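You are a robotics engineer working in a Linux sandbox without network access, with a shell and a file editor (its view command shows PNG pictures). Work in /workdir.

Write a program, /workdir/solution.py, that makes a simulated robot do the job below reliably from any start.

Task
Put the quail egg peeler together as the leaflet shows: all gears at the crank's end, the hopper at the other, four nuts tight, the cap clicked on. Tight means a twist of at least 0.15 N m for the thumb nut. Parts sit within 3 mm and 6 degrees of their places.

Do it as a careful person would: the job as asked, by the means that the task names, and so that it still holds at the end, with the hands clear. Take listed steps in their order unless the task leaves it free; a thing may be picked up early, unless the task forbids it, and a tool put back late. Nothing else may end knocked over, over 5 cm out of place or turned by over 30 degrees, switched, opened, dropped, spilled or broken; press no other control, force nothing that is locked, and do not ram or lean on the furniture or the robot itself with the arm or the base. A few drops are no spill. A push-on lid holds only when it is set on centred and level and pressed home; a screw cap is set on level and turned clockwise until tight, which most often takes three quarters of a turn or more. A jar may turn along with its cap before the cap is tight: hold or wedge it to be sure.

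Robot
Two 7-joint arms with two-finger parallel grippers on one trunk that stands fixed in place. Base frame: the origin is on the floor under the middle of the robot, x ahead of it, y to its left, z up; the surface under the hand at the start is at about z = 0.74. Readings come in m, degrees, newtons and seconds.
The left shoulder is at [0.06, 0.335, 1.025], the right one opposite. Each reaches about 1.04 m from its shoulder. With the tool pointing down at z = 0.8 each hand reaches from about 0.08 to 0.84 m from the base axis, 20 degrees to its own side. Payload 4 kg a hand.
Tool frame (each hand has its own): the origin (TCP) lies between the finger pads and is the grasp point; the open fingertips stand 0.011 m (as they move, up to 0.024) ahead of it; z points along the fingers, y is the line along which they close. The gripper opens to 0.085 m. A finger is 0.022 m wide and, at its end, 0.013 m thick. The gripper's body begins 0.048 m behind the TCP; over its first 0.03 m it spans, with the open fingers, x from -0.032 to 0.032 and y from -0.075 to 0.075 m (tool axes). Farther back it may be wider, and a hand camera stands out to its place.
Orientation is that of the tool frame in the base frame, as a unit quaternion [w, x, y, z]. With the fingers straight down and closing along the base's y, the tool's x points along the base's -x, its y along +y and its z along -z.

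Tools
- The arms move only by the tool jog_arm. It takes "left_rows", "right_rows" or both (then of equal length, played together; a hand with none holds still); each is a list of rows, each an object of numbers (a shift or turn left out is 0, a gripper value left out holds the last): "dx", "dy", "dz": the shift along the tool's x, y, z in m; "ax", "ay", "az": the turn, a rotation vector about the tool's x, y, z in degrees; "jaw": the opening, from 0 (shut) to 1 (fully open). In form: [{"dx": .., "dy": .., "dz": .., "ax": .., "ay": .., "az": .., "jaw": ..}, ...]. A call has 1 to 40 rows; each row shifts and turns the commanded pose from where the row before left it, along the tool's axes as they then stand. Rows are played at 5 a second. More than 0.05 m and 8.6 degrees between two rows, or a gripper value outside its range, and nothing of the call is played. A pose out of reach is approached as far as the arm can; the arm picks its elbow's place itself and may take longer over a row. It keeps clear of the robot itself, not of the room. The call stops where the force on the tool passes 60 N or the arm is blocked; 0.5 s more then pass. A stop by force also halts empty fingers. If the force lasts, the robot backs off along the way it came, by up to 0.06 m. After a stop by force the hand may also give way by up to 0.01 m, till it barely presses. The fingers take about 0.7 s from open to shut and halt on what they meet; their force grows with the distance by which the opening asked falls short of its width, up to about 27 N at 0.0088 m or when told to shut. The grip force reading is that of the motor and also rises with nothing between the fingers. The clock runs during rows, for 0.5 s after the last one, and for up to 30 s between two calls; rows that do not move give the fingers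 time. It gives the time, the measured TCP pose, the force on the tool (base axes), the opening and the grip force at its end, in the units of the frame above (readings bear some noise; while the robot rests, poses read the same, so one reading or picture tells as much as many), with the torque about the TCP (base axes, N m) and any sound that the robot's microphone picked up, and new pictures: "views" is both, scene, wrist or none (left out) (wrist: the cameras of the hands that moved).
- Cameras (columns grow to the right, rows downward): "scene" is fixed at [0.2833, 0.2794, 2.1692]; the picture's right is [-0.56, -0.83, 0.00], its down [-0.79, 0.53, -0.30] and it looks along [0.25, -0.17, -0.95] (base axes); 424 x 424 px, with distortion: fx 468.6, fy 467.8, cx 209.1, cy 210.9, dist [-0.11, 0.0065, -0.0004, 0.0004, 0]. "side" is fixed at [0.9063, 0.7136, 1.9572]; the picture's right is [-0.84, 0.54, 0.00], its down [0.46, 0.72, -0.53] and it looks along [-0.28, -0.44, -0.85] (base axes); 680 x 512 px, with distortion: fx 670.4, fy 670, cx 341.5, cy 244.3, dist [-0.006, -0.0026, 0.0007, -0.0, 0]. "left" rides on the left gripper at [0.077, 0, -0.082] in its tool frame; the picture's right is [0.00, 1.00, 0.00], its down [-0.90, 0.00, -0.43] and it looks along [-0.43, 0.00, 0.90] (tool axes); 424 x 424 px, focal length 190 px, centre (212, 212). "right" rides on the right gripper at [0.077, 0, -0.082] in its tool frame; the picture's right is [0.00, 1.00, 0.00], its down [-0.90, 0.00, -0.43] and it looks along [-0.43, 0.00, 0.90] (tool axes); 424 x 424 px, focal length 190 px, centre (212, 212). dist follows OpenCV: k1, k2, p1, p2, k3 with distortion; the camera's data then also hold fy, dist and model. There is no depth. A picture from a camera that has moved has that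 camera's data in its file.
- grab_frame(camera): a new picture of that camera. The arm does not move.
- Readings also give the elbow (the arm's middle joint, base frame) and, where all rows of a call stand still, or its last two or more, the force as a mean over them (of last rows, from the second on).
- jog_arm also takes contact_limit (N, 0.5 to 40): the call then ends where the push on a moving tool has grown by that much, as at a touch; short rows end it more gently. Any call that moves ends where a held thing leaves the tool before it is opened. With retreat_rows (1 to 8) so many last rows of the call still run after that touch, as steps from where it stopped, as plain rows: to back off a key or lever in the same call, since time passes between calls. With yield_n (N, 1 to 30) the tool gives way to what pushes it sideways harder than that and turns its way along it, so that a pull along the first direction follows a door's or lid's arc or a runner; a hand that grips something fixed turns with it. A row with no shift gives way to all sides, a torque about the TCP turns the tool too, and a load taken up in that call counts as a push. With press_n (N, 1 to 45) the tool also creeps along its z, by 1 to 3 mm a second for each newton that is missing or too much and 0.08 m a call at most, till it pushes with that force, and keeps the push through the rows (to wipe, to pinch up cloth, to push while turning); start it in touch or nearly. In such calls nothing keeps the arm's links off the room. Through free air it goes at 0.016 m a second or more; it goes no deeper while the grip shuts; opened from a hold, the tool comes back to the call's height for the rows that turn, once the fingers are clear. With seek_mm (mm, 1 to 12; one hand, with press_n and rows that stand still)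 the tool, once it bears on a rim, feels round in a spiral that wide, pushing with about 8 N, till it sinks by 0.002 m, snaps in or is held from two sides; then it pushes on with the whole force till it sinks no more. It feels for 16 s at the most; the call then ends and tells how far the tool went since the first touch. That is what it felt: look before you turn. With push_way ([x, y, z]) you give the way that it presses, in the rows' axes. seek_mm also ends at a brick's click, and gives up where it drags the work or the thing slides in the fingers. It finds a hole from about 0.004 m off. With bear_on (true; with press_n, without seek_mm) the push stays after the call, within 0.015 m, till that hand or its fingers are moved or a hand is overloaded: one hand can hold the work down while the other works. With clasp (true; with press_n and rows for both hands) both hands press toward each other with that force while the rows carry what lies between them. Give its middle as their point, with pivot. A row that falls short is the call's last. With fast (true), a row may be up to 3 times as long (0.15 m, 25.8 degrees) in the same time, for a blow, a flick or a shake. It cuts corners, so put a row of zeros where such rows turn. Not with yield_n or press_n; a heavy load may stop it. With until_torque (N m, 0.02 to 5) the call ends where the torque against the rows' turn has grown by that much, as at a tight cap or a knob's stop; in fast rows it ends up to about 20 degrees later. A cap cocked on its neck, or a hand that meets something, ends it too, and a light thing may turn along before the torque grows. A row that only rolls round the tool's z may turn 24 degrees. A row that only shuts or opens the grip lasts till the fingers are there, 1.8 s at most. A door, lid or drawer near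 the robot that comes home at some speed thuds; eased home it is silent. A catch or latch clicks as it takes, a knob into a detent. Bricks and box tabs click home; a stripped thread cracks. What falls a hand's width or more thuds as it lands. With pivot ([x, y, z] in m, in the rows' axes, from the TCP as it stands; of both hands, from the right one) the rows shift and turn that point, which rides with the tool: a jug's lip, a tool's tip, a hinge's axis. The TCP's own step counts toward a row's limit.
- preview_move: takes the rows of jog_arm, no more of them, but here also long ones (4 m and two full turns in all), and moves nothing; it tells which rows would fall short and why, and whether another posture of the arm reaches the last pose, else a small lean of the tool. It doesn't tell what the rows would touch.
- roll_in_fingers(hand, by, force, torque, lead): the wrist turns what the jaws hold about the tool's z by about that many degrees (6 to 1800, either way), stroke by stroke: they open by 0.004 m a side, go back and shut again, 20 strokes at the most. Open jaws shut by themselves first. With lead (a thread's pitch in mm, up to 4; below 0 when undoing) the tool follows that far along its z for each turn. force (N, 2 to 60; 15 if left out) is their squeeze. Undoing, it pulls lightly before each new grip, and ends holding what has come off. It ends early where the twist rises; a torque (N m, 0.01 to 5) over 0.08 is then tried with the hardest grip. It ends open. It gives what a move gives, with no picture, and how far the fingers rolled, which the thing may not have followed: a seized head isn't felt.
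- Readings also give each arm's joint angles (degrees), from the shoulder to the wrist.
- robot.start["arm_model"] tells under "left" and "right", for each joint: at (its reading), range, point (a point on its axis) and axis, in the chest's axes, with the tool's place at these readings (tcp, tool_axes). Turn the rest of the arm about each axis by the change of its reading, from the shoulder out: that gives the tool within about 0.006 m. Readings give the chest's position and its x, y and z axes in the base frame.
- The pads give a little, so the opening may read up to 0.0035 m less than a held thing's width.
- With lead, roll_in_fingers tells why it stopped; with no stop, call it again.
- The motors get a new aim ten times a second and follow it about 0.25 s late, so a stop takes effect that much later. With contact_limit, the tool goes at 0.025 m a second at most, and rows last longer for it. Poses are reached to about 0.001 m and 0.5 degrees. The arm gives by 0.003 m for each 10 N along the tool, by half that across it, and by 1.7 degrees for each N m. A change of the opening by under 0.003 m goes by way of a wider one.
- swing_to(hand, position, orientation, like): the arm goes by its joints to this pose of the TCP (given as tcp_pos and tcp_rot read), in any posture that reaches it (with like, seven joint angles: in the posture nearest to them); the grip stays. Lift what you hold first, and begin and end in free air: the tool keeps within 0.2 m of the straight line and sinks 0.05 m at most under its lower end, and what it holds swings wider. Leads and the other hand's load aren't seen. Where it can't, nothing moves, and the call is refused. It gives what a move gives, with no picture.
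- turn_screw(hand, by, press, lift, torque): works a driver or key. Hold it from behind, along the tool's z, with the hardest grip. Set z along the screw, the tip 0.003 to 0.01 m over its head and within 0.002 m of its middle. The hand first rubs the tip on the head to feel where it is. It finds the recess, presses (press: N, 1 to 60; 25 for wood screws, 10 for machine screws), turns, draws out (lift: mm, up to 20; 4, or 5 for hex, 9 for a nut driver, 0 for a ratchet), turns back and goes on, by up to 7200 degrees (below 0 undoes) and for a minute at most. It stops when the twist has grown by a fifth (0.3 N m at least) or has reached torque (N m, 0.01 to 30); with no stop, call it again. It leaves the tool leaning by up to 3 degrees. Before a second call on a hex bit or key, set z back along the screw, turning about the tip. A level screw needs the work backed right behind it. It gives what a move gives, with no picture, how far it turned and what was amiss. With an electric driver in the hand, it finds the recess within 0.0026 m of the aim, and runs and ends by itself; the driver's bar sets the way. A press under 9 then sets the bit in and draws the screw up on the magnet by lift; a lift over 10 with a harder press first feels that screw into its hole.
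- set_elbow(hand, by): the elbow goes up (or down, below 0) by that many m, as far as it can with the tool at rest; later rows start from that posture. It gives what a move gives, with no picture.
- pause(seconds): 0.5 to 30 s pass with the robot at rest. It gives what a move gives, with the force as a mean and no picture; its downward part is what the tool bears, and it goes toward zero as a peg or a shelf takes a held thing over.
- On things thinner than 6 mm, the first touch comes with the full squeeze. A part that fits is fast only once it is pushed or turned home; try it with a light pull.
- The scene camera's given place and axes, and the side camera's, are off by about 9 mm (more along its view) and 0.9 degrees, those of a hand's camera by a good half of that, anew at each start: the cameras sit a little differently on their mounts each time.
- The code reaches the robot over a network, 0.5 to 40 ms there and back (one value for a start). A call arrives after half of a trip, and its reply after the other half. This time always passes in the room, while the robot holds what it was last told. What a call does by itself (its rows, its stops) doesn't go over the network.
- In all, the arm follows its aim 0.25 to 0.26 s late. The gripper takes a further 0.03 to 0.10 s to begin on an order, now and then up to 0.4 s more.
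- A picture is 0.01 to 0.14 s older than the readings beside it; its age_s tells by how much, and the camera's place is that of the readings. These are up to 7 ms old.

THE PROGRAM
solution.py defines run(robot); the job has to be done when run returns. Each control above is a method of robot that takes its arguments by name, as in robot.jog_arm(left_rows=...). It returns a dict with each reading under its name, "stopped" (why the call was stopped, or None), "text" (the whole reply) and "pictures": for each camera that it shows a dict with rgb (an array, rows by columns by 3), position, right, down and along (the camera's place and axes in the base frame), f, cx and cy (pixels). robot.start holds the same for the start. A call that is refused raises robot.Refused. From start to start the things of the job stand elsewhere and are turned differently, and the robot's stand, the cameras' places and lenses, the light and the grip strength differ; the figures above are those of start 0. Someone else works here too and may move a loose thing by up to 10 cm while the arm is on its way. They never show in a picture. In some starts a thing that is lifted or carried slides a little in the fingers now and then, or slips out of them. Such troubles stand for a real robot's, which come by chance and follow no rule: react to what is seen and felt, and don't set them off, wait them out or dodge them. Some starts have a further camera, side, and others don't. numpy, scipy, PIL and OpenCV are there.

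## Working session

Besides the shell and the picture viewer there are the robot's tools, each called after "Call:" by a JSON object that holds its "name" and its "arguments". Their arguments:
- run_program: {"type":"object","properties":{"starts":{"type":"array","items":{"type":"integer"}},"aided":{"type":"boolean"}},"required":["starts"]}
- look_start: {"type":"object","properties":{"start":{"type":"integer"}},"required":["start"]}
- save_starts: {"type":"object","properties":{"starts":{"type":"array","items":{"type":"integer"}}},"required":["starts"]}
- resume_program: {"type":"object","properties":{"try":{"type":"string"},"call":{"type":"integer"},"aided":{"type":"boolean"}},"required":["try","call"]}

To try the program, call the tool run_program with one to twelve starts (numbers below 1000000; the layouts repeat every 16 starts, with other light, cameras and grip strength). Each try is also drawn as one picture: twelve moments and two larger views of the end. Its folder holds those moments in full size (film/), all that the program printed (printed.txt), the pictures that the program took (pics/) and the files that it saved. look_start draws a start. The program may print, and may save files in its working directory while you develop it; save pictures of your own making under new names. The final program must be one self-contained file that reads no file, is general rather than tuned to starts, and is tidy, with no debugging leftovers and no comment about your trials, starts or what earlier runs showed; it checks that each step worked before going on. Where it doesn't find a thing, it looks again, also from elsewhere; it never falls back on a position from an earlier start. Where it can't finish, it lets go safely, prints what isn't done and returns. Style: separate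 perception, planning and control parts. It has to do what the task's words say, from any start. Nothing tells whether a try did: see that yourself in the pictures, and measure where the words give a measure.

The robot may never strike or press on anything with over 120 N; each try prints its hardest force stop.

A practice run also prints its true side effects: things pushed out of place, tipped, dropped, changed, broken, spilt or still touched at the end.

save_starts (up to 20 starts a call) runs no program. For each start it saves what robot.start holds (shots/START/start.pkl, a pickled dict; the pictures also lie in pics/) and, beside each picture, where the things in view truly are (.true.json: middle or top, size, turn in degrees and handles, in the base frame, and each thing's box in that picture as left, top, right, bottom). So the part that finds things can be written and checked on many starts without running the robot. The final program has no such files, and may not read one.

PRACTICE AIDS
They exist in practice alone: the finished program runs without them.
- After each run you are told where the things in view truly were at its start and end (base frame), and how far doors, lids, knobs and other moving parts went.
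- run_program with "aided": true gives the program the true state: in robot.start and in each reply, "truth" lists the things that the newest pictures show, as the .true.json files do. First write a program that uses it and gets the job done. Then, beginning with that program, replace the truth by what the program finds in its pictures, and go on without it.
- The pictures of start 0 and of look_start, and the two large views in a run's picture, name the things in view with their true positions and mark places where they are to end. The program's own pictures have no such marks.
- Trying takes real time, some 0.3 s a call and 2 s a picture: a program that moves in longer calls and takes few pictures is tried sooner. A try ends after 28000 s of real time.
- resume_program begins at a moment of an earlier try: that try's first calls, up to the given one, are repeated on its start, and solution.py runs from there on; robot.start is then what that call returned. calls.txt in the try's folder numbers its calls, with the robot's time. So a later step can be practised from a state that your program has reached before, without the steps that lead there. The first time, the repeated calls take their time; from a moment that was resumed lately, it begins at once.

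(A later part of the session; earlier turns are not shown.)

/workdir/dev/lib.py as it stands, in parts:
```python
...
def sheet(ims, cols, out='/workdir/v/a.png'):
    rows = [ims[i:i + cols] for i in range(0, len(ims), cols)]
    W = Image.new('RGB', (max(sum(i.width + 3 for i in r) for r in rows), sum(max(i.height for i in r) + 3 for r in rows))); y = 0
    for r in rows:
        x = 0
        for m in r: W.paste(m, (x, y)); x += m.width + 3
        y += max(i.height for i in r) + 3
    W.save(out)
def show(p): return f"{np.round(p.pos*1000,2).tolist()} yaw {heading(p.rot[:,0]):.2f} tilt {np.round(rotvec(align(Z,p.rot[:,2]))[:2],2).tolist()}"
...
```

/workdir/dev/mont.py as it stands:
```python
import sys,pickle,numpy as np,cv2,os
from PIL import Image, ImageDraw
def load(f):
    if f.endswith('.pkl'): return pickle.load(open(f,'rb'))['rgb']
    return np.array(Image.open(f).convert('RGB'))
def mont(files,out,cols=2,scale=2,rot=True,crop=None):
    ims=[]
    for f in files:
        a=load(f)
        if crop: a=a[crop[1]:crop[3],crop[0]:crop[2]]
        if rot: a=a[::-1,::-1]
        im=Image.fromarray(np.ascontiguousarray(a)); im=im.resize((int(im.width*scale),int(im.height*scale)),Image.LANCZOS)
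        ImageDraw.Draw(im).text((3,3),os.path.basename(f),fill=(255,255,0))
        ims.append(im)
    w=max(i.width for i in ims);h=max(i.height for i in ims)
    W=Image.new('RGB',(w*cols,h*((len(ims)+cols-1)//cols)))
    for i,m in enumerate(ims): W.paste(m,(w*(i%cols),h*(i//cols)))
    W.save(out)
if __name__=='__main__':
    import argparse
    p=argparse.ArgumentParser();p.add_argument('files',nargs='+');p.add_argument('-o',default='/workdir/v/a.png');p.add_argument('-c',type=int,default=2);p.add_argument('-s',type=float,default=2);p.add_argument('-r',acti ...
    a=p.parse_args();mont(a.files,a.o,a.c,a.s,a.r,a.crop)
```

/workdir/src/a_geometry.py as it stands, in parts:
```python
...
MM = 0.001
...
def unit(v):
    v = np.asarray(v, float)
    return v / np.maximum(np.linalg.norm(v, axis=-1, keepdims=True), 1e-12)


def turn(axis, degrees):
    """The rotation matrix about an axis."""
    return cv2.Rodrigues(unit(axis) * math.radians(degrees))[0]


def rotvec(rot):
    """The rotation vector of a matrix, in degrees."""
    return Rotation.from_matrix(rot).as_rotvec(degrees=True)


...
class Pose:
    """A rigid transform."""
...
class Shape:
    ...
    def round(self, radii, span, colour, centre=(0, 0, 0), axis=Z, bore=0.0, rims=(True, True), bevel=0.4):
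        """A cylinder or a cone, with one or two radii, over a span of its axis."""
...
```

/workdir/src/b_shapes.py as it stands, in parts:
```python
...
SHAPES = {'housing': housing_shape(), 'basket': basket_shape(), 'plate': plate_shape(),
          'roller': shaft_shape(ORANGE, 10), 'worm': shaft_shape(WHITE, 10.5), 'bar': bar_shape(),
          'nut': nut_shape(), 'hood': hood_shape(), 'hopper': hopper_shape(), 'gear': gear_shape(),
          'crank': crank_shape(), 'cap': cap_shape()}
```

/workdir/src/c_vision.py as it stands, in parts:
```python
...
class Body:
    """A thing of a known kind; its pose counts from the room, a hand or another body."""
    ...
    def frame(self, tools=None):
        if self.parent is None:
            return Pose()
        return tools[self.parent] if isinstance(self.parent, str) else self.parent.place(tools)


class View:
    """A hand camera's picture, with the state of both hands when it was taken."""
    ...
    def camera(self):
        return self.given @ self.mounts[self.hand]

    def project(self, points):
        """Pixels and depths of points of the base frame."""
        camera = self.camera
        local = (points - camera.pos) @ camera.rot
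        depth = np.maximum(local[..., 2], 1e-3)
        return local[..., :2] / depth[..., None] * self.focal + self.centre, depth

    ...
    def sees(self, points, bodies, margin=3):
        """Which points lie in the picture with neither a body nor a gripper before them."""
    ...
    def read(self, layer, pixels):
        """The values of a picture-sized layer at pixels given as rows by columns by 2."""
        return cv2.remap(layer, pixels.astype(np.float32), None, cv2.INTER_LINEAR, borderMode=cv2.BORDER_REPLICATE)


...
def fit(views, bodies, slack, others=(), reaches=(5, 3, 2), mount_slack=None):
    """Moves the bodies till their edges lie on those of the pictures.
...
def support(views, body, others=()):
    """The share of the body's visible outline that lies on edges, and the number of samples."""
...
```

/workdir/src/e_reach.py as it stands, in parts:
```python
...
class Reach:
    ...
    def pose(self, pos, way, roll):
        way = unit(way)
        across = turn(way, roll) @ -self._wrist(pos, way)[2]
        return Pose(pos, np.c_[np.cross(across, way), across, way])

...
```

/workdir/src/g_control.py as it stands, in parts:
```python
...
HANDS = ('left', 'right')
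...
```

```bash
cd /workdir && python -c "
import pickle,numpy as np
for k in range(16):
    s=pickle.load(open(f'shots/{k}/start.pkl','rb'))
    print(k,s['left_joint angles'],np.round(s['left_elbow'],2),np.round(s['left_tcp_pos'],2),'|',s['right_joint angles'],np.round(s['right_elbow'],2),np.round(s['right_tcp_pos'],2), np.round(s['chest position'],3))
print(s.keys()); print(s['arm_model']['right'])
"; ls runs/013_start7; cat runs/013_start7/calls.txt | cut -c1-200 | head -30; python dev/mont.py runs/013_start{1,6,7}/survey_00*.pkl -s 1.1 -c 4
```

```text
0 [0.9, 33.3, -38.9, 73.4, 20.5, 80.2, 141.5] [0.29 0.34 1.38] [0.53 0.14 1.02] | [-38.1, 32.5, -78.1, 84.0, 31.8, 88.7, 141.3] [ 0.23 -0.48  1.38] [ 0.47 -0.27  1.07] [-0.     0.     1.025]
1 [-1.7, 21.5, -43.3, 80.4, 14.6, 83.8, 138.9] [0.21 0.34 1.42] [0.44 0.13 1.08] | [-43.7, 32.3, -82.5, 85.5, 32.0, 89.7, 142.5] [ 0.21 -0.49  1.38] [ 0.46 -0.29  1.08] [-0.    -0.     1.025]
2 [-19.6, 32.0, -56.2, 85.2, 26.8, 77.0, 141.4] [0.26 0.41 1.39] [0.5  0.21 1.01] | [-9.4, 30.9, -45.5, 80.3, 22.0, 77.9, 143.4] [ 0.27 -0.37  1.39] [ 0.51 -0.18  1.02] [-0.     0.     1.025]
3 [-4.3, 20.4, -42.6, 86.8, 13.9, 78.3, 140.6] [0.2  0.35 1.42] [0.44 0.15 1.05] | [-37.2, 34.9, -81.8, 81.9, 34.5, 91.9, 138.5] [ 0.24 -0.48  1.37] [ 0.47 -0.27  1.08] [ 0.    -0.     1.025]
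4 [1.0, 23.7, -42.2, 82.8, 15.9, 79.5, 136.4] [0.22 0.34 1.41] [0.44 0.12 1.05] | [-44.2, 36.9, -85.8, 90.3, 36.8, 87.2, 137.4] [ 0.23 -0.51  1.36] [ 0.46 -0.29  1.04] [0.    0.    1.025]
5 [-7.2, 13.2, -36.7, 85.4, 7.9, 83.9, 150.3] [0.15 0.35 1.44] [0.42 0.19 1.09] | [-34.6, 39.2, -65.5, 80.6, 35.5, 82.3, 149.7] [ 0.27 -0.49  1.35] [ 0.54 -0.32  1.01] [0.    0.    1.025]
6 [-37.8, 32.1, -72.8, 75.2, 30.6, 93.6, 150.0] [0.22 0.47 1.39] [0.5  0.31 1.1 ] | [-18.3, 28.6, -50.2, 85.9, 22.3, 76.0, 146.2] [ 0.24 -0.4   1.4 ] [ 0.5  -0.22  1.01] [-0.     0.     1.025]
7 [23.9, 39.5, -21.8, 43.8, 13.8, 98.5, 141.0] [0.31 0.23 1.35] [0.54 0.03 1.09] | [115.4, -36.4, 76.2, 92.6, 35.4, 95.9, 141.8] [ 0.17 -0.55  1.36] [ 0.42 -0.35  1.09] [0.    0.    1.025]
8 [-25.9, 32.5, -65.4, 83.3, 29.5, 82.8, 140.3] [0.26 0.43 1.39] [0.49 0.23 1.04] | [-21.3, 26.0, -48.4, 89.3, 20.0, 73.7, 150.2] [ 0.22 -0.4   1.41] [ 0.48 -0.25  1.01] [-0.     0.     1.025]
9 [5.4, 29.5, -27.3, 74.0, 13.3, 79.6, 148.0] [0.27 0.32 1.39] [0.52 0.15 1.03] | [-38.9, 37.0, -81.6, 88.8, 36.6, 85.8, 136.3] [ 0.25 -0.49  1.36] [ 0.47 -0.27  1.04] [ 0.    -0.     1.025]
10 [6.5, 19.5, -29.7, 84.4, 9.7, 78.7, 143.4] [0.2  0.32 1.42] [0.44 0.13 1.05] | [28.4, 23.6, 52.9, 87.4, -19.0, 78.4, -153.9] [ 0.22 -0.25  1.41] [ 0.5  -0.38  1.03] [-0.     0.     1.025]
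11 [-19.7, 25.7, -48.6, 84.9, 19.4, 78.1, 149.9] [0.22 0.4  1.41] [0.49 0.24 1.03] | [-18.2, 17.9, -54.7, 86.6, 14.6, 83.0, 143.0] [ 0.17 -0.38  1.43] [ 0.42 -0.18  1.08] [-0.     0.     1.025]
12 [5.6, 19.7, -33.2, 77.0, 10.7, 86.4, 142.1] [0.2  0.32 1.42] [0.44 0.13 1.09] | [-36.1, 36.0, -76.8, 89.6, 35.3, 82.6, 137.1] [ 0.25 -0.48  1.37] [ 0.48 -0.26  1.02] [0.    0.    1.025]
13 [-5.8, 28.1, -38.2, 78.6, 17.3, 79.1, 147.6] [0.25 0.36 1.4 ] [0.51 0.19 1.03] | [-24.6, 32.7, -61.2, 87.9, 29.2, 76.7, 140.4] [ 0.26 -0.43  1.38] [ 0.49 -0.23  1.  ] [0.    0.    1.025]
14 [-26.0, 24.8, -53.8, 85.6, 20.1, 79.7, 151.0] [0.21 0.41 1.41] [0.48 0.26 1.05] | [-12.6, 19.4, -50.9, 85.6, 15.0, 82.1, 141.2] [ 0.19 -0.37  1.42] [ 0.43 -0.17  1.07] [ 0.    -0.     1.025]
15 [-3.7, 30.7, -40.9, 74.8, 19.8, 81.6, 144.0] [0.27 0.35 1.39] [0.52 0.16 1.04] | [29.1, 26.6, 50.9, 88.2, -21.1, 75.2, -155.8] [ 0.23 -0.24  1.4 ] [ 0.51 -0.36  1.01] [0.    0.    1.025]
dict_keys(['stopped', 'text', 'time_s', 'left_tcp_pos', 'left_tcp_rot', 'left_ft_force', 'left_wrist_torque', 'left_width', 'left_grip_force', 'left_joint angles', 'left_elbow', 'right_tcp_pos', 'right_tcp_rot', 'right_ft_force', 'right_wrist_torque', 'right_width', 'right_grip_force', 'right_joint angles', 'right_elbow', 'chest position', 'chest axes', 'pictures', 'arm_model'])
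{'at': [29.07, 26.62, 50.86, 88.15, -21.07, 75.22, -155.77], 'range': [[-175.0, 175.0], [-126.0, 126.0], [-175.0, 175.0], [2.0, 145.0], [-175.0, 175.0], [-117.0, 117.0], [-175.0, 175.0]], 'point': [[0.06, -0.33, -0.1284], [0.0626, -0.3347, 0.0], [0.1481, -0.2945, 0.1881], [0.2324, -0.243, 0.3739], [0.4182, -0.32, 0.3188], [0.5117, -0.3618, 0.2919], [0.512, -0.3617, 0.1244]], 'axis': [[0.0, 0.0, 1.0], [-0.4859, 0.874, 0.0], [-0.3917, -0.2177, -0.894], [0.2993, 0.8886, -0.3476], [-0.8822, 0.3965, 0.2539], [0.41, 0.9121, 0.0002], [-0.0013, 0.0004, 1.0]], 'slides': [False, False, False, False, False, False, False], 'tcp': [0.5122, -0.3618, -0.0176], 'tool_axes': [[-1.0, -0.0005, -0.0013], [-0.0005, 1.0, -0.0004], [0.0013, -0.0004, -1.0]]}
cal_005.pkl
cal_006.pkl
cal_007.pkl
cal_008.pkl
cal_009.pkl
cal_010.pkl
cal_011.pkl
cal_012.pkl
calls.txt
film
film.png
pics
printed.txt
solution.py
survey_001.pkl
survey_002.pkl
survey_003.pkl
survey_004.pkl
1 4.3 s jog_arm
2 4.3 s grab_frame
3 4.4 s grab_frame
4 7.2 s jog_arm
5 7.2 s grab_frame
6 7.2 s grab_frame
7 10.6 s jog_arm
8 10.7 s grab_frame
9 14.1 s jog_arm
10 14.1 s grab_frame
11 18.3 s jog_arm
12 18.3 s grab_frame
13 21.7 s jog_arm
14 21.7 s grab_frame
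15 27.3 s jog_arm
16 33.1 s jog_arm
17 33.1 s grab_frame
18 36.3 s jog_arm
19 36.4 s grab_frame
20 39.8 s jog_arm
21 39.8 s grab_frame
22 43.8 s jog_arm
23 43.8 s grab_frame
```

View /workdir/v/a.png

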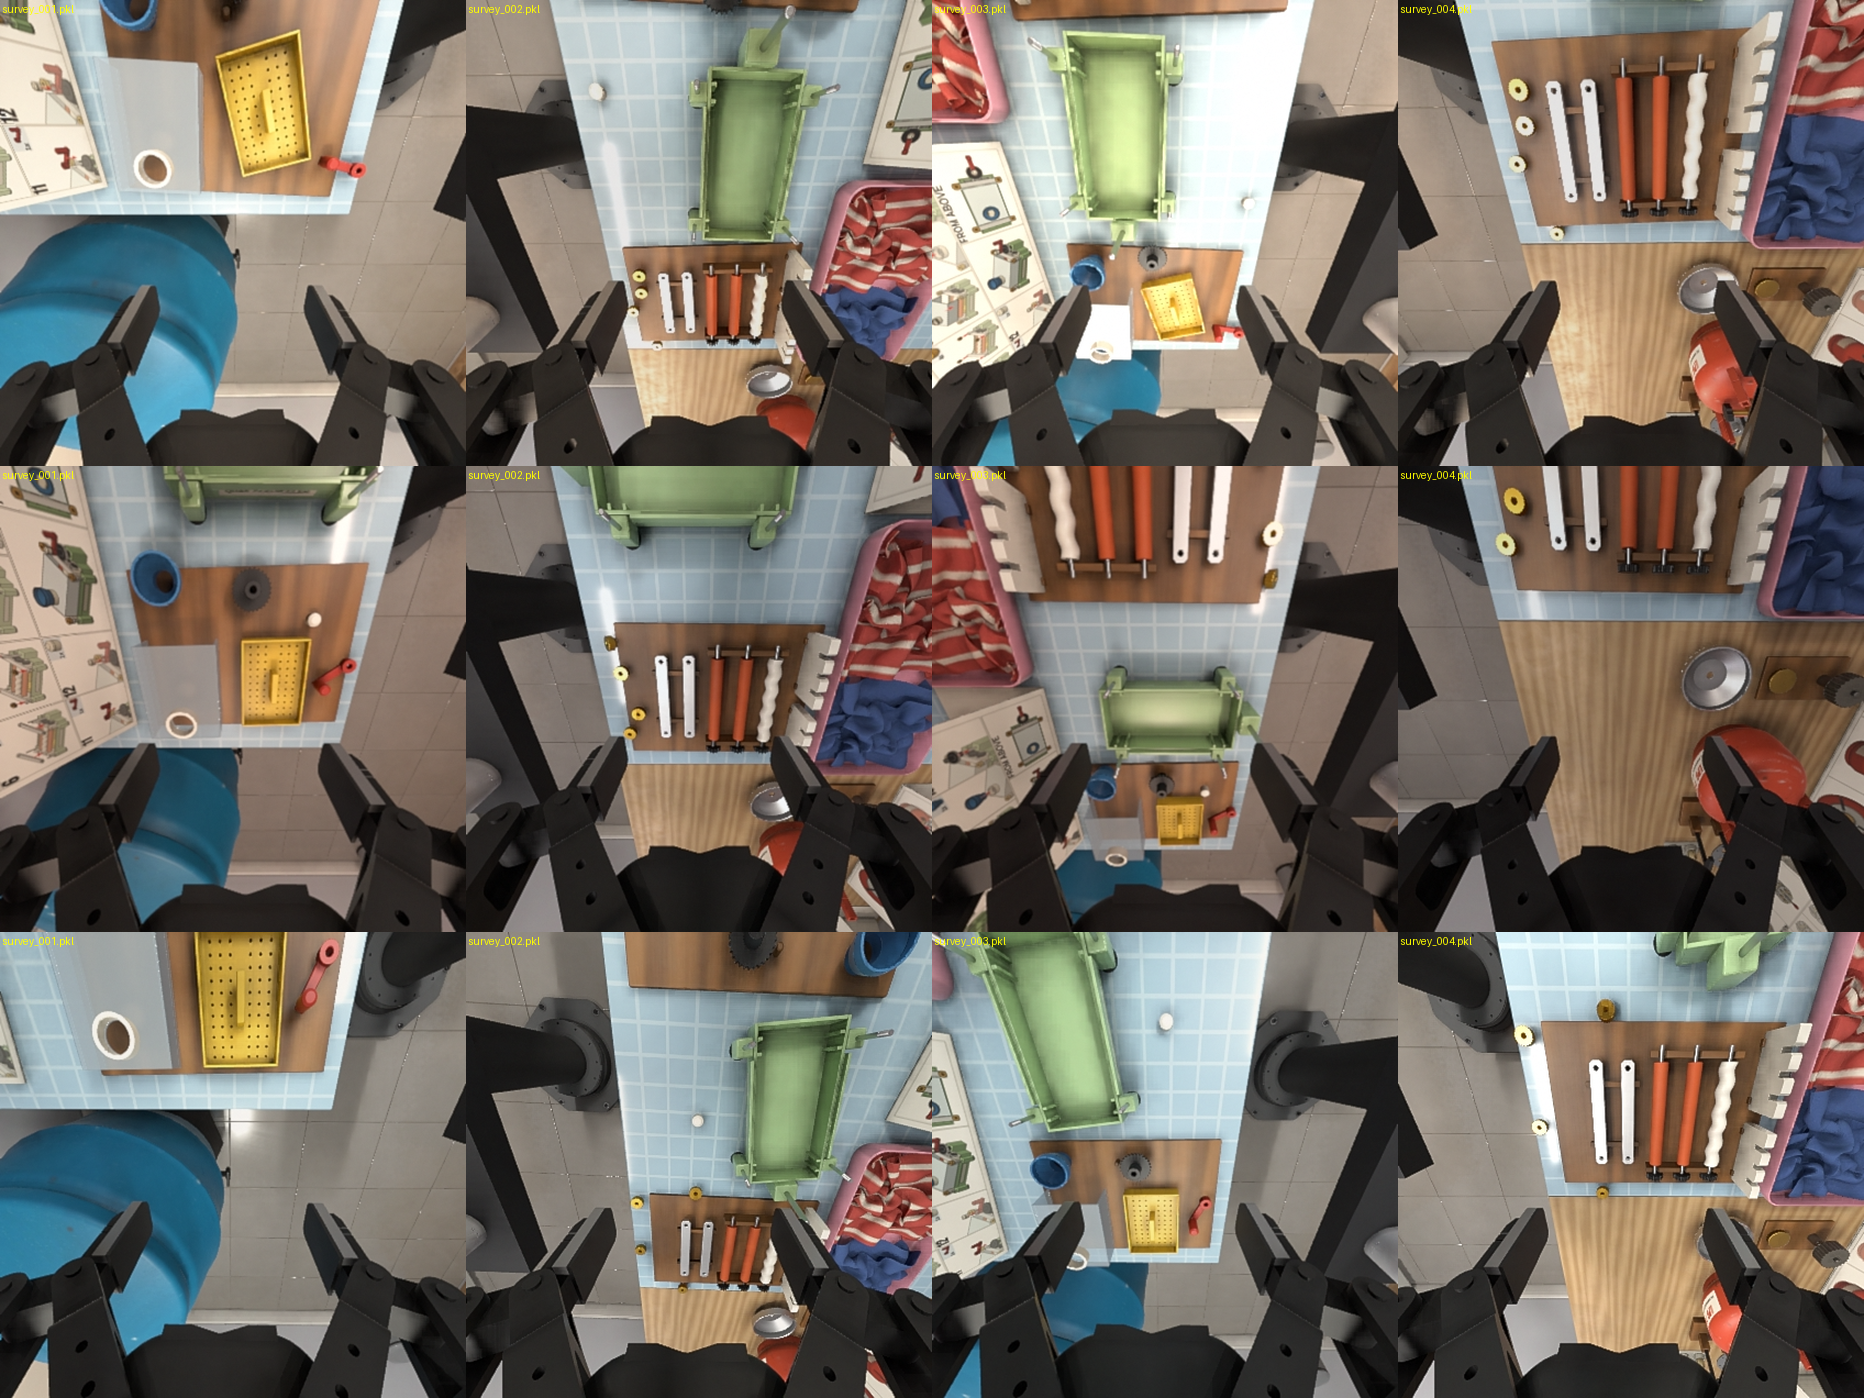

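```bash
cd /workdir && ls shots/1 shots/1/pics && python -c "
import json,glob
t=json.load(open(glob.glob('shots/1/pics/*scene*.true.json')[0]))
print(type(t), t[:2] if isinstance(t,list) else {k:(v[:2] if isinstance(v,list) else v) for k,v in t.items()})
"
cat >> dev/lib.py <<'EOF'
import json
KIND = {'peeler housing': 'housing', 'shell basket': 'basket', 'bearing plate': 'plate', 'clamp bar': 'bar', 'rubber roller': 'roller', 'feed worm': 'worm', 'peeler hood': 'hood', 'egg hopper': 'hopper', 'crown gear': 'gear', 'crank': 'crank', 'thumb nut': 'nut'}
def truth(k):
    seen = []
    for f in sorted(glob.glob(f'/workdir/shots/{k % 16}/pics/*.true.json')):
        t = json.load(open(f)); t = t if isinstance(t, list) else t['things']
        for e in t:
            if e['name'] in KIND and not any(e['name'] == o['name'] and np.allclose(e['centre'], o['centre'], atol=2e-3) for o in seen): seen.append(e)
    out = []
    for e in seen:
        kind = KIND[e['name']]; R = turn(Z, [v for kk, v in e.items() if 'turn' in kk or 'yaw' in kk][0])
        out.append(Body(kind, Pose(np.array(e['centre']) - R @ SHAPES[kind].middle, R)))
    return out
def loadview(f, mounts):
    p = pickle.load(open(f, 'rb'))
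    v = View(p, p['hand'], {h: Pose(*t) for h, t in p['tools'].items()}, p['widths'], mounts); v.rgb = p['rgb']; v.name = '/'.join(f.split('/')[-2:])[:-4]; return v
def loadviews(run, pat, mounts): return [loadview(f, mounts) for f in sorted(glob.glob(f'/workdir/runs/{run}/{pat}.pkl'))]
EOF
cat > dev/t8.py <<'EOF'
exec(open('/workdir/dev/lib.py').read())
res = {}
for k in [1, 2, 3, 4, 5, 6, 7, 9, 10, 11, 14, 15]:
    mounts = {h: Pose() for h in HANDS}
    V = loadviews(f'013_start{k}', 'survey*', mounts); C = loadviews(f'013_start{k}', 'cal*', mounts)
    B = truth(k); H = [b for b in B if b.kind == 'housing'][0]; T = H.pose
    t0 = time.time(); Hs = {}
    for h in HANDS:
        vs = [v for v in V + C if v.hand == h]; b = Body('housing', T)
        fit(vs, [b], [(5, 5, 1, .3, .3, 2)], reaches=(10, 7, 5, 3, 2, 2), mount_slack=(5, 5, 5, .6, .6, .6)); Hs[h] = b
        print(k, h, np.round((b.pose.pos - T.pos) * 1000, 1), np.round(rotvec(b.pose.rot @ T.rot.T), 2), 'mount', np.round(mounts[h].pos * 1000, 1), np.round(rotvec(mounts[h].rot), 2), [round(support([v], b)[0], 2) for v in vs], round(time.time() - t0, 1))
    res[k] = {h: (m.pos, m.rot) for h, m in mounts.items()}
pickle.dump(res, open('/workdir/dev/mounts13.pkl', 'wb'))
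EOF
python dev/t8.py
```

```text
shots/1:
pics
start.pkl

shots/1/pics:
000_left.json
000_left.png
000_left.true.json
000_right.json
000_right.png
000_right.true.json
000_scene.json
000_scene.png
000_scene.true.json
000_side.json
000_side.png
000_side.true.json
<class 'dict'> {'time_s': 0.0, 'things': [{'name': 'peeler housing', 'centre': [0.611, -0.006, 0.806], 'size': [0.25, 0.161, 0.132], 'yaw': 88.0, 'tilt': 0, 'foot_top_z': [0.74, 0.872], 'box': [166, 193, 251, 278]}, {'name': 'shell basket', 'centre': [0.531, 0.296, 0.765], 'size': [0.146, 0.101, 0.034], 'yaw': -76.0, 'tilt': 0, 'foot_top_z': [0.748, 0.782], 'box': [246, 133, 298, 186]}]}
1 left [ 1.5  0.6 -0.2] [-0.   -0.    0.13] mount [ 0. -7. -5.] [0.19 0.27 0.1 ] [0.0, np.float64(0.86), np.float64(0.85), np.float64(0.87), np.float64(0.88), np.float64(0.88)] 1.7
1 right [-0.1  0.6 -0.2] [ 0.12 -0.08  0.12] mount [-2.2 -2.2  2.4] [ 0.19 -0.37  0.35] [np.float64(0.87), 0.0, np.float64(0.87), np.float64(0.89), np.float64(0.88), np.float64(0.9)] 2.8
2 left [-1.1  0.9 -0.2] [-0.09  0.12  0.14] mount [ 2.8 -0.1 -2.4] [-0.12 -0.32 -0.27] [np.float64(0.9), np.float64(0.81), np.float64(0.87), np.float64(0.88), np.float64(0.87), np.float64(0.83)] 1.4
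2 right [ 0.1  0.1 -0.6] [-0.01  0.04  0.09] mount [ 1.5 -2.   3.6] [ 0.28 -0.15  0.4 ] [np.float64(0.9), 0.0, np.float64(0.86), np.float64(0.9), np.float64(0.88), np.float64(0.85)] 2.5
3 left [-0.   0.5  0.2] [-0.1   0.13 -0.1 ] mount [-1.   4.4  0.8] [ 0.03  0.24 -0.33] [np.float64(0.76), np.float64(0.86), np.float64(0.84), np.float64(0.89), np.float64(0.86), np.float64(0.88)] 1.7
3 right [-0.3 -0.4 -0.9] [-0.01  0.1  -0.25] mount [-4.3  3.8 -4.4] [-0.3  -0.33  0.12] [np.float64(0.87), 0.0, np.float64(0.84), np.float64(0.89), np.float64(0.88), np.float64(0.88)] 3.2
4 left [ 0.2 -0.2  0.2] [ 0.09  0.02 -0.2 ] mount [ 2.7  0.8 -0.1] [ 0.45  0.42 -0.37] [0.0, np.float64(0.88), np.float64(0.85), np.float64(0.89), np.float64(0.89), np.float64(0.89)] 1.3
4 right [-0.2  0.8 -0.6] [ 0.1   0.03 -0.53] mount [ 2.6 -5.2 -6.8] [-0.14  0.38  0.04] [np.float64(0.85), 0.0, np.float64(0.88), np.float64(0.91), np.float64(0.89), np.float64(0.91)] 2.7
5 left [-1.3  0.3  0.1] [-0.02 -0.01  0.13] mount [ 5.2 -0.1 -8.9] [-0.02  0.16 -0.06] [np.float64(0.83), np.float64(0.77), np.float64(0.77), np.float64(0.83), np.float64(0.82), np.float64(0.82)] 1.0
5 right [ 0.6  0.7 -0.5] [ 0.04 -0.02  0.05] mount [ 0.7 -1.  -6.8] [ 0.21  0.1  -0.19] [np.float64(0.8), 0.0, np.float64(0.79), np.float64(0.85), np.float64(0.82), np.float64(0.81)] 2.3
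6 left [-1.6  0.8 -0.3] [ 0.08  0.05 -0.28] mount [-2.8 -0.2  6. ] [ 0.15 -0.14 -0.  ] [np.float64(0.75), np.float64(0.82), np.float64(0.8), np.float64(0.84), np.float64(0.83), np.float64(0.82)] 2.4
6 right [-0.1  1.  -0.9] [ 0.06  0.08 -0.29] mount [-0.3  0.2 -5.8] [-0.19  0.1  -0.06] [np.float64(0.82), 0.0, np.float64(0.8), np.float64(0.86), np.float64(0.85), np.float64(0.85)] 4.5
7 left [-0.5 -1.  -0.3] [-0.09 -0.03  0.14] mount [3.8 1.9 0.9] [ 0.04 -0.48 -0.28] [0.0, np.float64(0.89), np.float64(0.85), np.float64(0.9), np.float64(0.9), np.float64(0.87)] 1.8
7 right [-0.  -0.1  0.1] [0.07 0.02 0.19] mount [ 3.5 -0.8  3.2] [-0.24 -0.14 -0.18] [np.float64(0.86), np.float64(0.86), np.float64(0.82), np.float64(0.91), np.float64(0.9), np.float64(0.9)] 2.9
9 left [ 0.1 -1.4  0.2] [-0.03  0.02 -0.19] mount [ 2.5 -4.3  0.9] [-0.04 -0.03 -0.02] [0.0, np.float64(0.91), np.float64(0.84), np.float64(0.89), np.float64(0.9), np.float64(0.85)] 1.0
9 right [-1.1 -0.6 -0.4] [-0.09  0.04 -0.25] mount [-1.6  1.9  3.1] [0.18 0.01 0.04] [np.float64(0.83), 0.0, np.float64(0.83), np.float64(0.86), np.float64(0.85), np.float64(0.83)] 2.3
10 left [-0.1 -0.9  0.3] [0.05 0.   0.14] mount [-2.6  4.1  5.8] [-0.04 -0.19  0.2 ] [0.0, np.float64(0.84), np.float64(0.85), np.float64(0.91), np.float64(0.9), np.float64(0.89)] 1.0
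10 right [-0.2  1.  -0.4] [0.07 0.07 0.14] mount [ 4.2  6.4 -3.7] [ 0.21 -0.46  0.19] [np.float64(0.83), 0.0, np.float64(0.81), np.float64(0.89), np.float64(0.86), np.float64(0.86)] 2.1
11 left [-0.7  1.2 -0.1] [0.06 0.11 0.12] mount [ 0.4 -4.4 -7.4] [ 0.14 -0.25  0.53] [np.float64(0.91), np.float64(0.86), np.float64(0.87), np.float64(0.89), np.float64(0.88), np.float64(0.87)] 1.7
11 right [ 0.  -0.2 -0.3] [0.04 0.14 0.04] mount [-1.2 -5.7 -5.6] [0.42 0.66 0.29] [np.float64(0.87), 0.0, np.float64(0.81), np.float64(0.87), np.float64(0.86), np.float64(0.88)] 3.3
14 left [ 1.   1.3 -0.2] [ 0.01 -0.02  0.25] mount [-2.6  0.2 -1.2] [-0.53 -0.4   0.3 ] [np.float64(0.84), np.float64(0.77), np.float64(0.81), np.float64(0.87), np.float64(0.86), np.float64(0.8)] 1.3
14 right [ 0.4 -0.4 -0.1] [ 0.12 -0.01  0.23] mount [-4.6 -2.6 -2. ] [-0.03 -0.06 -0.38] [np.float64(0.85), 0.0, np.float64(0.84), np.float64(0.91), np.float64(0.9), np.float64(0.85)] 2.4
15 left [-1.3 -1.   0.5] [-0.08  0.    0.47] mount [-4.4  0.3 -6.1] [ 0.44  0.09 -0.03] [0.0, np.float64(0.86), np.float64(0.83), np.float64(0.86), np.float64(0.85), np.float64(0.84)] 1.6
15 right [ 0.1  0.1 -0.3] [-0.   -0.06  0.27] mount [ -2.8  -0.6 -10.3] [ 0.17  0.55 -0.44] [np.float64(0.9), 0.0, np.float64(0.87), np.float64(0.9), np.float64(0.91), np.float64(0.85)] 3.0
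```

```bash
cd /workdir && cat > dev/t9.py <<'EOF'
exec(open('/workdir/dev/lib.py').read())
import matplotlib
EOF
python dev/t9.py 2>&1 | tail -1
cat > dev/t9.py <<'EOF'
exec(open('/workdir/dev/lib.py').read())
M = pickle.load(open('/workdir/dev/mounts13.pkl', 'rb')); S = []; fits = {}
for k in M:
    mounts = {h: Pose(*m) for h, m in M[k].items()}
    V = loadviews(f'013_start{k}', 'survey*', mounts) + loadviews(f'013_start{k}', 'cal*', mounts)
    B = truth(k); line = []
    for b in B:
        T = b.pose
        fit(V, [b], [(3, 3, 2, 1, 1, 3)], B, reaches=(4, 2, 2)); s, n = support(V, b, B)
        line.append(f'{b.kind}:{s:.2f}/{np.linalg.norm(b.pose.pos - T.pos)*1000:.1f}')
        for vi, v in enumerate(V):
            P = b.pose(b.shape.skin[:, :3]); N = b.shape.skin[:, 3:6] @ b.pose.rot.T
            face = (unit(v.camera.pos - P) * N).sum(1) > .3
            ok = face & v.sees(P + N * MM, B)
            if ok.sum():
                rgb = v.read(v.image, v.project(P[ok])[0][None])[0]
                S.append(np.c_[rgb, b.shape.skin[ok, 6], np.full(ok.sum(), k), np.full(ok.sum(), vi), np.full(ok.sum(), list(SHAPES).index(b.kind))])
    print(k, ' '.join(line)); fits[k] = [(b.kind, b.pose.pos, b.pose.rot) for b in B]
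S = np.concatenate(S); np.save('/workdir/dev/colours.npy', S); pickle.dump(fits, open('/workdir/dev/fits13.pkl', 'wb'))
hsv = cv2.cvtColor(np.float32(S[None, :, :3] / 255), cv2.COLOR_RGB2HSV)[0]
for kind in range(len(SHAPES)):
  for c in range(11):
    m = (S[:, 3] == c) & (S[:, 6] == kind)
    if m.sum() > 20:
        h = hsv[m, 0]; h = np.where(h > 300, h - 360, h)
        print(list(SHAPES)[kind], c, m.sum(), 'H', np.percentile(h, [3, 15, 50, 85, 97]).round(), 'S', np.percentile(hsv[m, 1], [3, 15, 50, 85, 97]).round(2), 'V', np.percentile(hsv[m, 2], [3, 15, 50, 85, 97]).round(2))
EOF
python dev/t9.py
```

```text
ModuleNotFoundError: No module named 'matplotlib'
1 housing:0.79/0.8 basket:0.81/0.6 plate:0.79/0.8 bar:0.76/1.4 plate:0.82/0.8 bar:0.84/1.3 roller:0.75/1.7 roller:0.76/1.7 worm:0.72/0.8 hood:0.85/1.3 hopper:0.83/1.3 gear:0.78/0.9 crank:0.80/1.3 nut:0.85/0.7 nut:0.86/0.7 nut:0.92/1.1
2 housing:0.80/1.2 basket:0.85/2.0 plate:0.90/1.4 bar:0.80/0.7 plate:0.89/0.6 bar:0.87/0.9 roller:0.73/1.3 roller:0.72/1.6 worm:0.72/0.9 hood:0.86/1.4 hopper:0.81/1.0 gear:0.82/1.2 crank:0.86/1.9 nut:0.88/1.3 nut:0.86/0.4 nut:0.84/0.3
3 housing:0.82/0.6 basket:0.83/1.1 plate:0.79/1.2 bar:0.83/0.9 plate:0.84/1.0 bar:0.88/0.6 roller:0.78/2.1 roller:0.76/2.3 worm:0.72/1.2 hood:0.83/1.4 hopper:0.82/1.0 gear:0.79/1.0 crank:0.84/0.8 nut:0.84/0.5 nut:0.91/0.3 nut:0.85/0.5
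4 housing:0.85/0.3 basket:0.83/1.0 plate:0.83/0.6 bar:0.78/1.6 plate:0.83/1.0 bar:0.81/1.5 roller:0.77/2.1 roller:0.75/1.3 worm:0.71/1.1 hood:0.91/0.6 hopper:0.90/1.3 gear:0.85/0.7 crank:0.86/0.9 nut:0.85/0.5 nut:0.83/1.6 nut:0.89/1.5
5 housing:0.72/0.8 basket:0.74/1.1 plate:0.82/0.7 bar:0.78/0.6 plate:0.82/0.6 bar:0.80/1.2 roller:0.73/0.9 roller:0.71/1.0 worm:0.73/2.0 hood:0.78/1.1 hopper:0.74/1.0 gear:0.71/0.7 crank:0.82/1.4 nut:0.80/0.7 nut:0.80/0.5 nut:0.79/0.5
6 housing:0.77/1.3 basket:0.79/1.7 plate:0.87/1.0 bar:0.80/1.7 plate:0.86/0.8 bar:0.81/1.8 roller:0.74/1.6 roller:0.71/2.0 worm:0.69/0.5 hood:0.83/1.5 hopper:0.82/0.7 gear:0.77/0.9 crank:0.86/2.2 nut:0.65/3.5 nut:0.86/1.2 nut:0.89/1.2
7 housing:0.84/0.6 basket:0.82/1.5 plate:0.85/1.2 bar:0.78/0.8 plate:0.85/1.3 bar:0.82/1.5 roller:0.78/0.8 roller:0.76/0.6 worm:0.75/2.6 hood:0.87/0.9 hopper:0.84/0.7 gear:0.84/1.0 crank:0.91/0.7 nut:0.89/0.6 nut:0.93/0.6 nut:0.92/0.5
9 housing:0.79/1.2 basket:0.84/1.0 plate:0.83/1.2 bar:0.84/1.4 plate:0.85/1.9 bar:0.84/1.6 roller:0.74/1.0 roller:0.70/0.8 worm:0.69/3.1 hood:0.88/1.1 hopper:0.81/1.6 gear:0.79/1.1 crank:0.79/1.6 nut:0.78/1.1 nut:0.80/1.0 nut:0.80/1.5
10 housing:0.77/0.3 basket:0.82/1.2 plate:0.82/1.6 bar:0.80/1.1 plate:0.84/1.0 bar:0.82/0.9 roller:0.74/1.3 roller:0.73/1.2 worm:0.71/1.7 hood:0.87/1.1 hopper:0.81/1.9 gear:0.80/0.9 crank:0.81/1.1 nut:0.65/3.0 nut:0.80/1.4 nut:0.62/2.4
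11 housing:0.80/0.9 basket:0.86/1.5 plate:0.84/1.7 bar:0.88/1.2 plate:0.88/0.2 bar:0.87/1.0 roller:0.77/1.6 roller:0.76/1.8 worm:0.72/0.3 hood:0.87/1.6 hopper:0.82/0.5 gear:0.82/1.4 crank:0.73/4.8 nut:0.80/1.9 nut:0.70/2.6 nut:0.89/0.8
14 housing:0.75/1.0 basket:0.82/2.5 plate:0.81/1.7 bar:0.86/1.3 plate:0.87/1.1 bar:0.87/1.3 roller:0.72/1.9 roller:0.70/2.0 worm:0.69/1.0 hood:0.87/1.9 hopper:0.84/1.5 gear:0.81/1.4 crank:0.82/1.9 nut:0.83/1.5 nut:0.89/1.0 nut:0.95/0.8
15 housing:0.80/0.6 basket:0.79/2.8 plate:0.86/1.7 bar:0.81/1.5 plate:0.88/1.1 bar:0.85/1.0 roller:0.78/0.5 roller:0.77/1.0 worm:0.74/1.6 hood:0.85/1.3 hopper:0.82/1.6 gear:0.80/1.6 crank:0.86/1.5 nut:0.82/2.1 nut:0.82/1.2 nut:0.85/0.8
housing 0 27048 H [ 69.  78.  92. 103. 121.] S [0.16 0.22 0.31 0.38 0.44] V [0.23 0.33 0.49 0.72 0.88]
housing 4 1230 H [-34.  13.  33. 228. 277.] S [0.   0.01 0.04 0.1  0.2 ] V [0.48 0.55 0.66 0.92 0.99]
housing 8 166 H [ 74. 104. 162. 191. 200.] S [0.05 0.12 0.18 0.26 0.33] V [0.09 0.15 0.22 0.4  0.52]
basket 1 7735 H [37. 40. 42. 45. 48.] S [0.48 0.62 0.77 0.83 0.89] V [0.38 0.49 0.65 0.86 0.98]
plate 2 11387 H [ 17.  26.  32.  41. 102.] S [0.01 0.07 0.14 0.23 0.29] V [0.41 0.55 0.72 0.89 0.99]
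roller 3 12584 H [13. 14. 15. 16. 22.] S [0.44 0.63 0.7  0.74 0.78] V [0.25 0.44 0.69 0.84 0.94]
roller 8 1050 H [  9.  16.  22.  32. 209.] S [0.04 0.13 0.41 0.6  0.76] V [0.07 0.13 0.3  0.47 0.61]
worm 2 5422 H [ 20.  25.  32.  44. 161.] S [0.01 0.04 0.11 0.23 0.39] V [0.34 0.52 0.85 0.97 1.  ]
worm 8 447 H [  7.  21.  26.  33. 208.] S [0.03 0.09 0.28 0.46 0.59] V [0.08 0.12 0.33 0.55 0.75]
bar 4 6303 H [-39.   9.  27. 201. 246.] S [0.   0.01 0.03 0.12 0.35] V [0.35 0.64 0.89 1.   1.  ]
nut 5 2938 H [32. 38. 44. 58. 66.] S [0.04 0.15 0.55 0.73 0.83] V [0.31 0.42 0.86 0.99 1.  ]
hood 2 741 H [ 25.  30.  41. 157. 202.] S [0.01 0.02 0.07 0.16 0.22] V [0.58 0.68 0.81 0.96 0.99]
hood 6 2183 H [-11.  23. 198. 212. 233.] S [0.01 0.02 0.06 0.13 0.21] V [0.42 0.51 0.65 0.89 1.  ]
hopper 7 1308 H [ 13. 206. 209. 216. 240.] S [0.08 0.25 0.49 0.58 0.62] V [0.16 0.21 0.31 0.44 0.56]
gear 8 3272 H [-32.  15.  31. 214. 266.] S [0.01 0.03 0.1  0.24 0.46] V [0.07 0.11 0.22 0.38 0.51]
crank 9 2123 H [-1.  4.  6. 13. 19.] S [0.29 0.53 0.64 0.77 0.84] V [0.25 0.37 0.59 0.78 0.89]
```

```bash
cd /workdir && cat > dev/t10.py <<'EOF'
exec(open('/workdir/dev/lib.py').read())
M = pickle.load(open('/workdir/dev/mounts13.pkl', 'rb')); F = pickle.load(open('/workdir/dev/fits13.pkl', 'rb'))
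def rect(v, frame, z, xs, ys, s=2.5):
    gx, gy = np.meshgrid(np.arange(xs[0], xs[1], 1 / s), np.arange(ys[1], ys[0], -1 / s))
    P = frame(np.stack([gx, gy, 0 * gx], -1) * MM); P[..., 2] = z
    im = Image.fromarray(cv2.remap(v.rgb, v.project(P)[0].astype(np.float32), None, cv2.INTER_CUBIC)); d = ImageDraw.Draw(im)
    for x in range(xs[0], xs[1], 20):
        d.text(((x - xs[0]) * s, 0), str(x), fill=(255, 255, 0))
        for y in range(ys[0], ys[1], 20):
            a, b = (x - xs[0]) * s, (ys[1] - y) * s; d.line([(a - 2, b), (a + 2, b)], fill=(0, 255, 0)); d.line([(a, b - 2), (a, b + 2)], fill=(0, 255, 0))
    for y in range(ys[0], ys[1], 20): d.text((0, (ys[1] - y) * s), str(y), fill=(255, 255, 0))
    return im
ims = []
for k, vi, ki in ((9, 3, 'bar'), (11, 0, 'hood')):
    mounts = {h: Pose(*m) for h, m in M[k].items()}; V = loadviews(f'013_start{k}', 'survey*', mounts)
    b = [Pose(p, r) for kind, p, r in F[k] if kind == ki][0]
    fr = Pose(b.pos, b.rot @ turn(Z, 90))
    ims.append(rect(V[vi], fr, .748, (-120, 300) if ki == 'bar' else (-320, 100), (-180, 160) if ki == 'bar' else (-220, 120), 2.2)); print(show(b))
sheet(ims, 2)
EOF
python dev/t10.py
```

```text
[482.73, -242.78, 757.32] yaw -90.18 tilt [0.5, 0.41]
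[724.67, 477.55, 748.32] yaw -90.00 tilt [0.25, -0.53]
```

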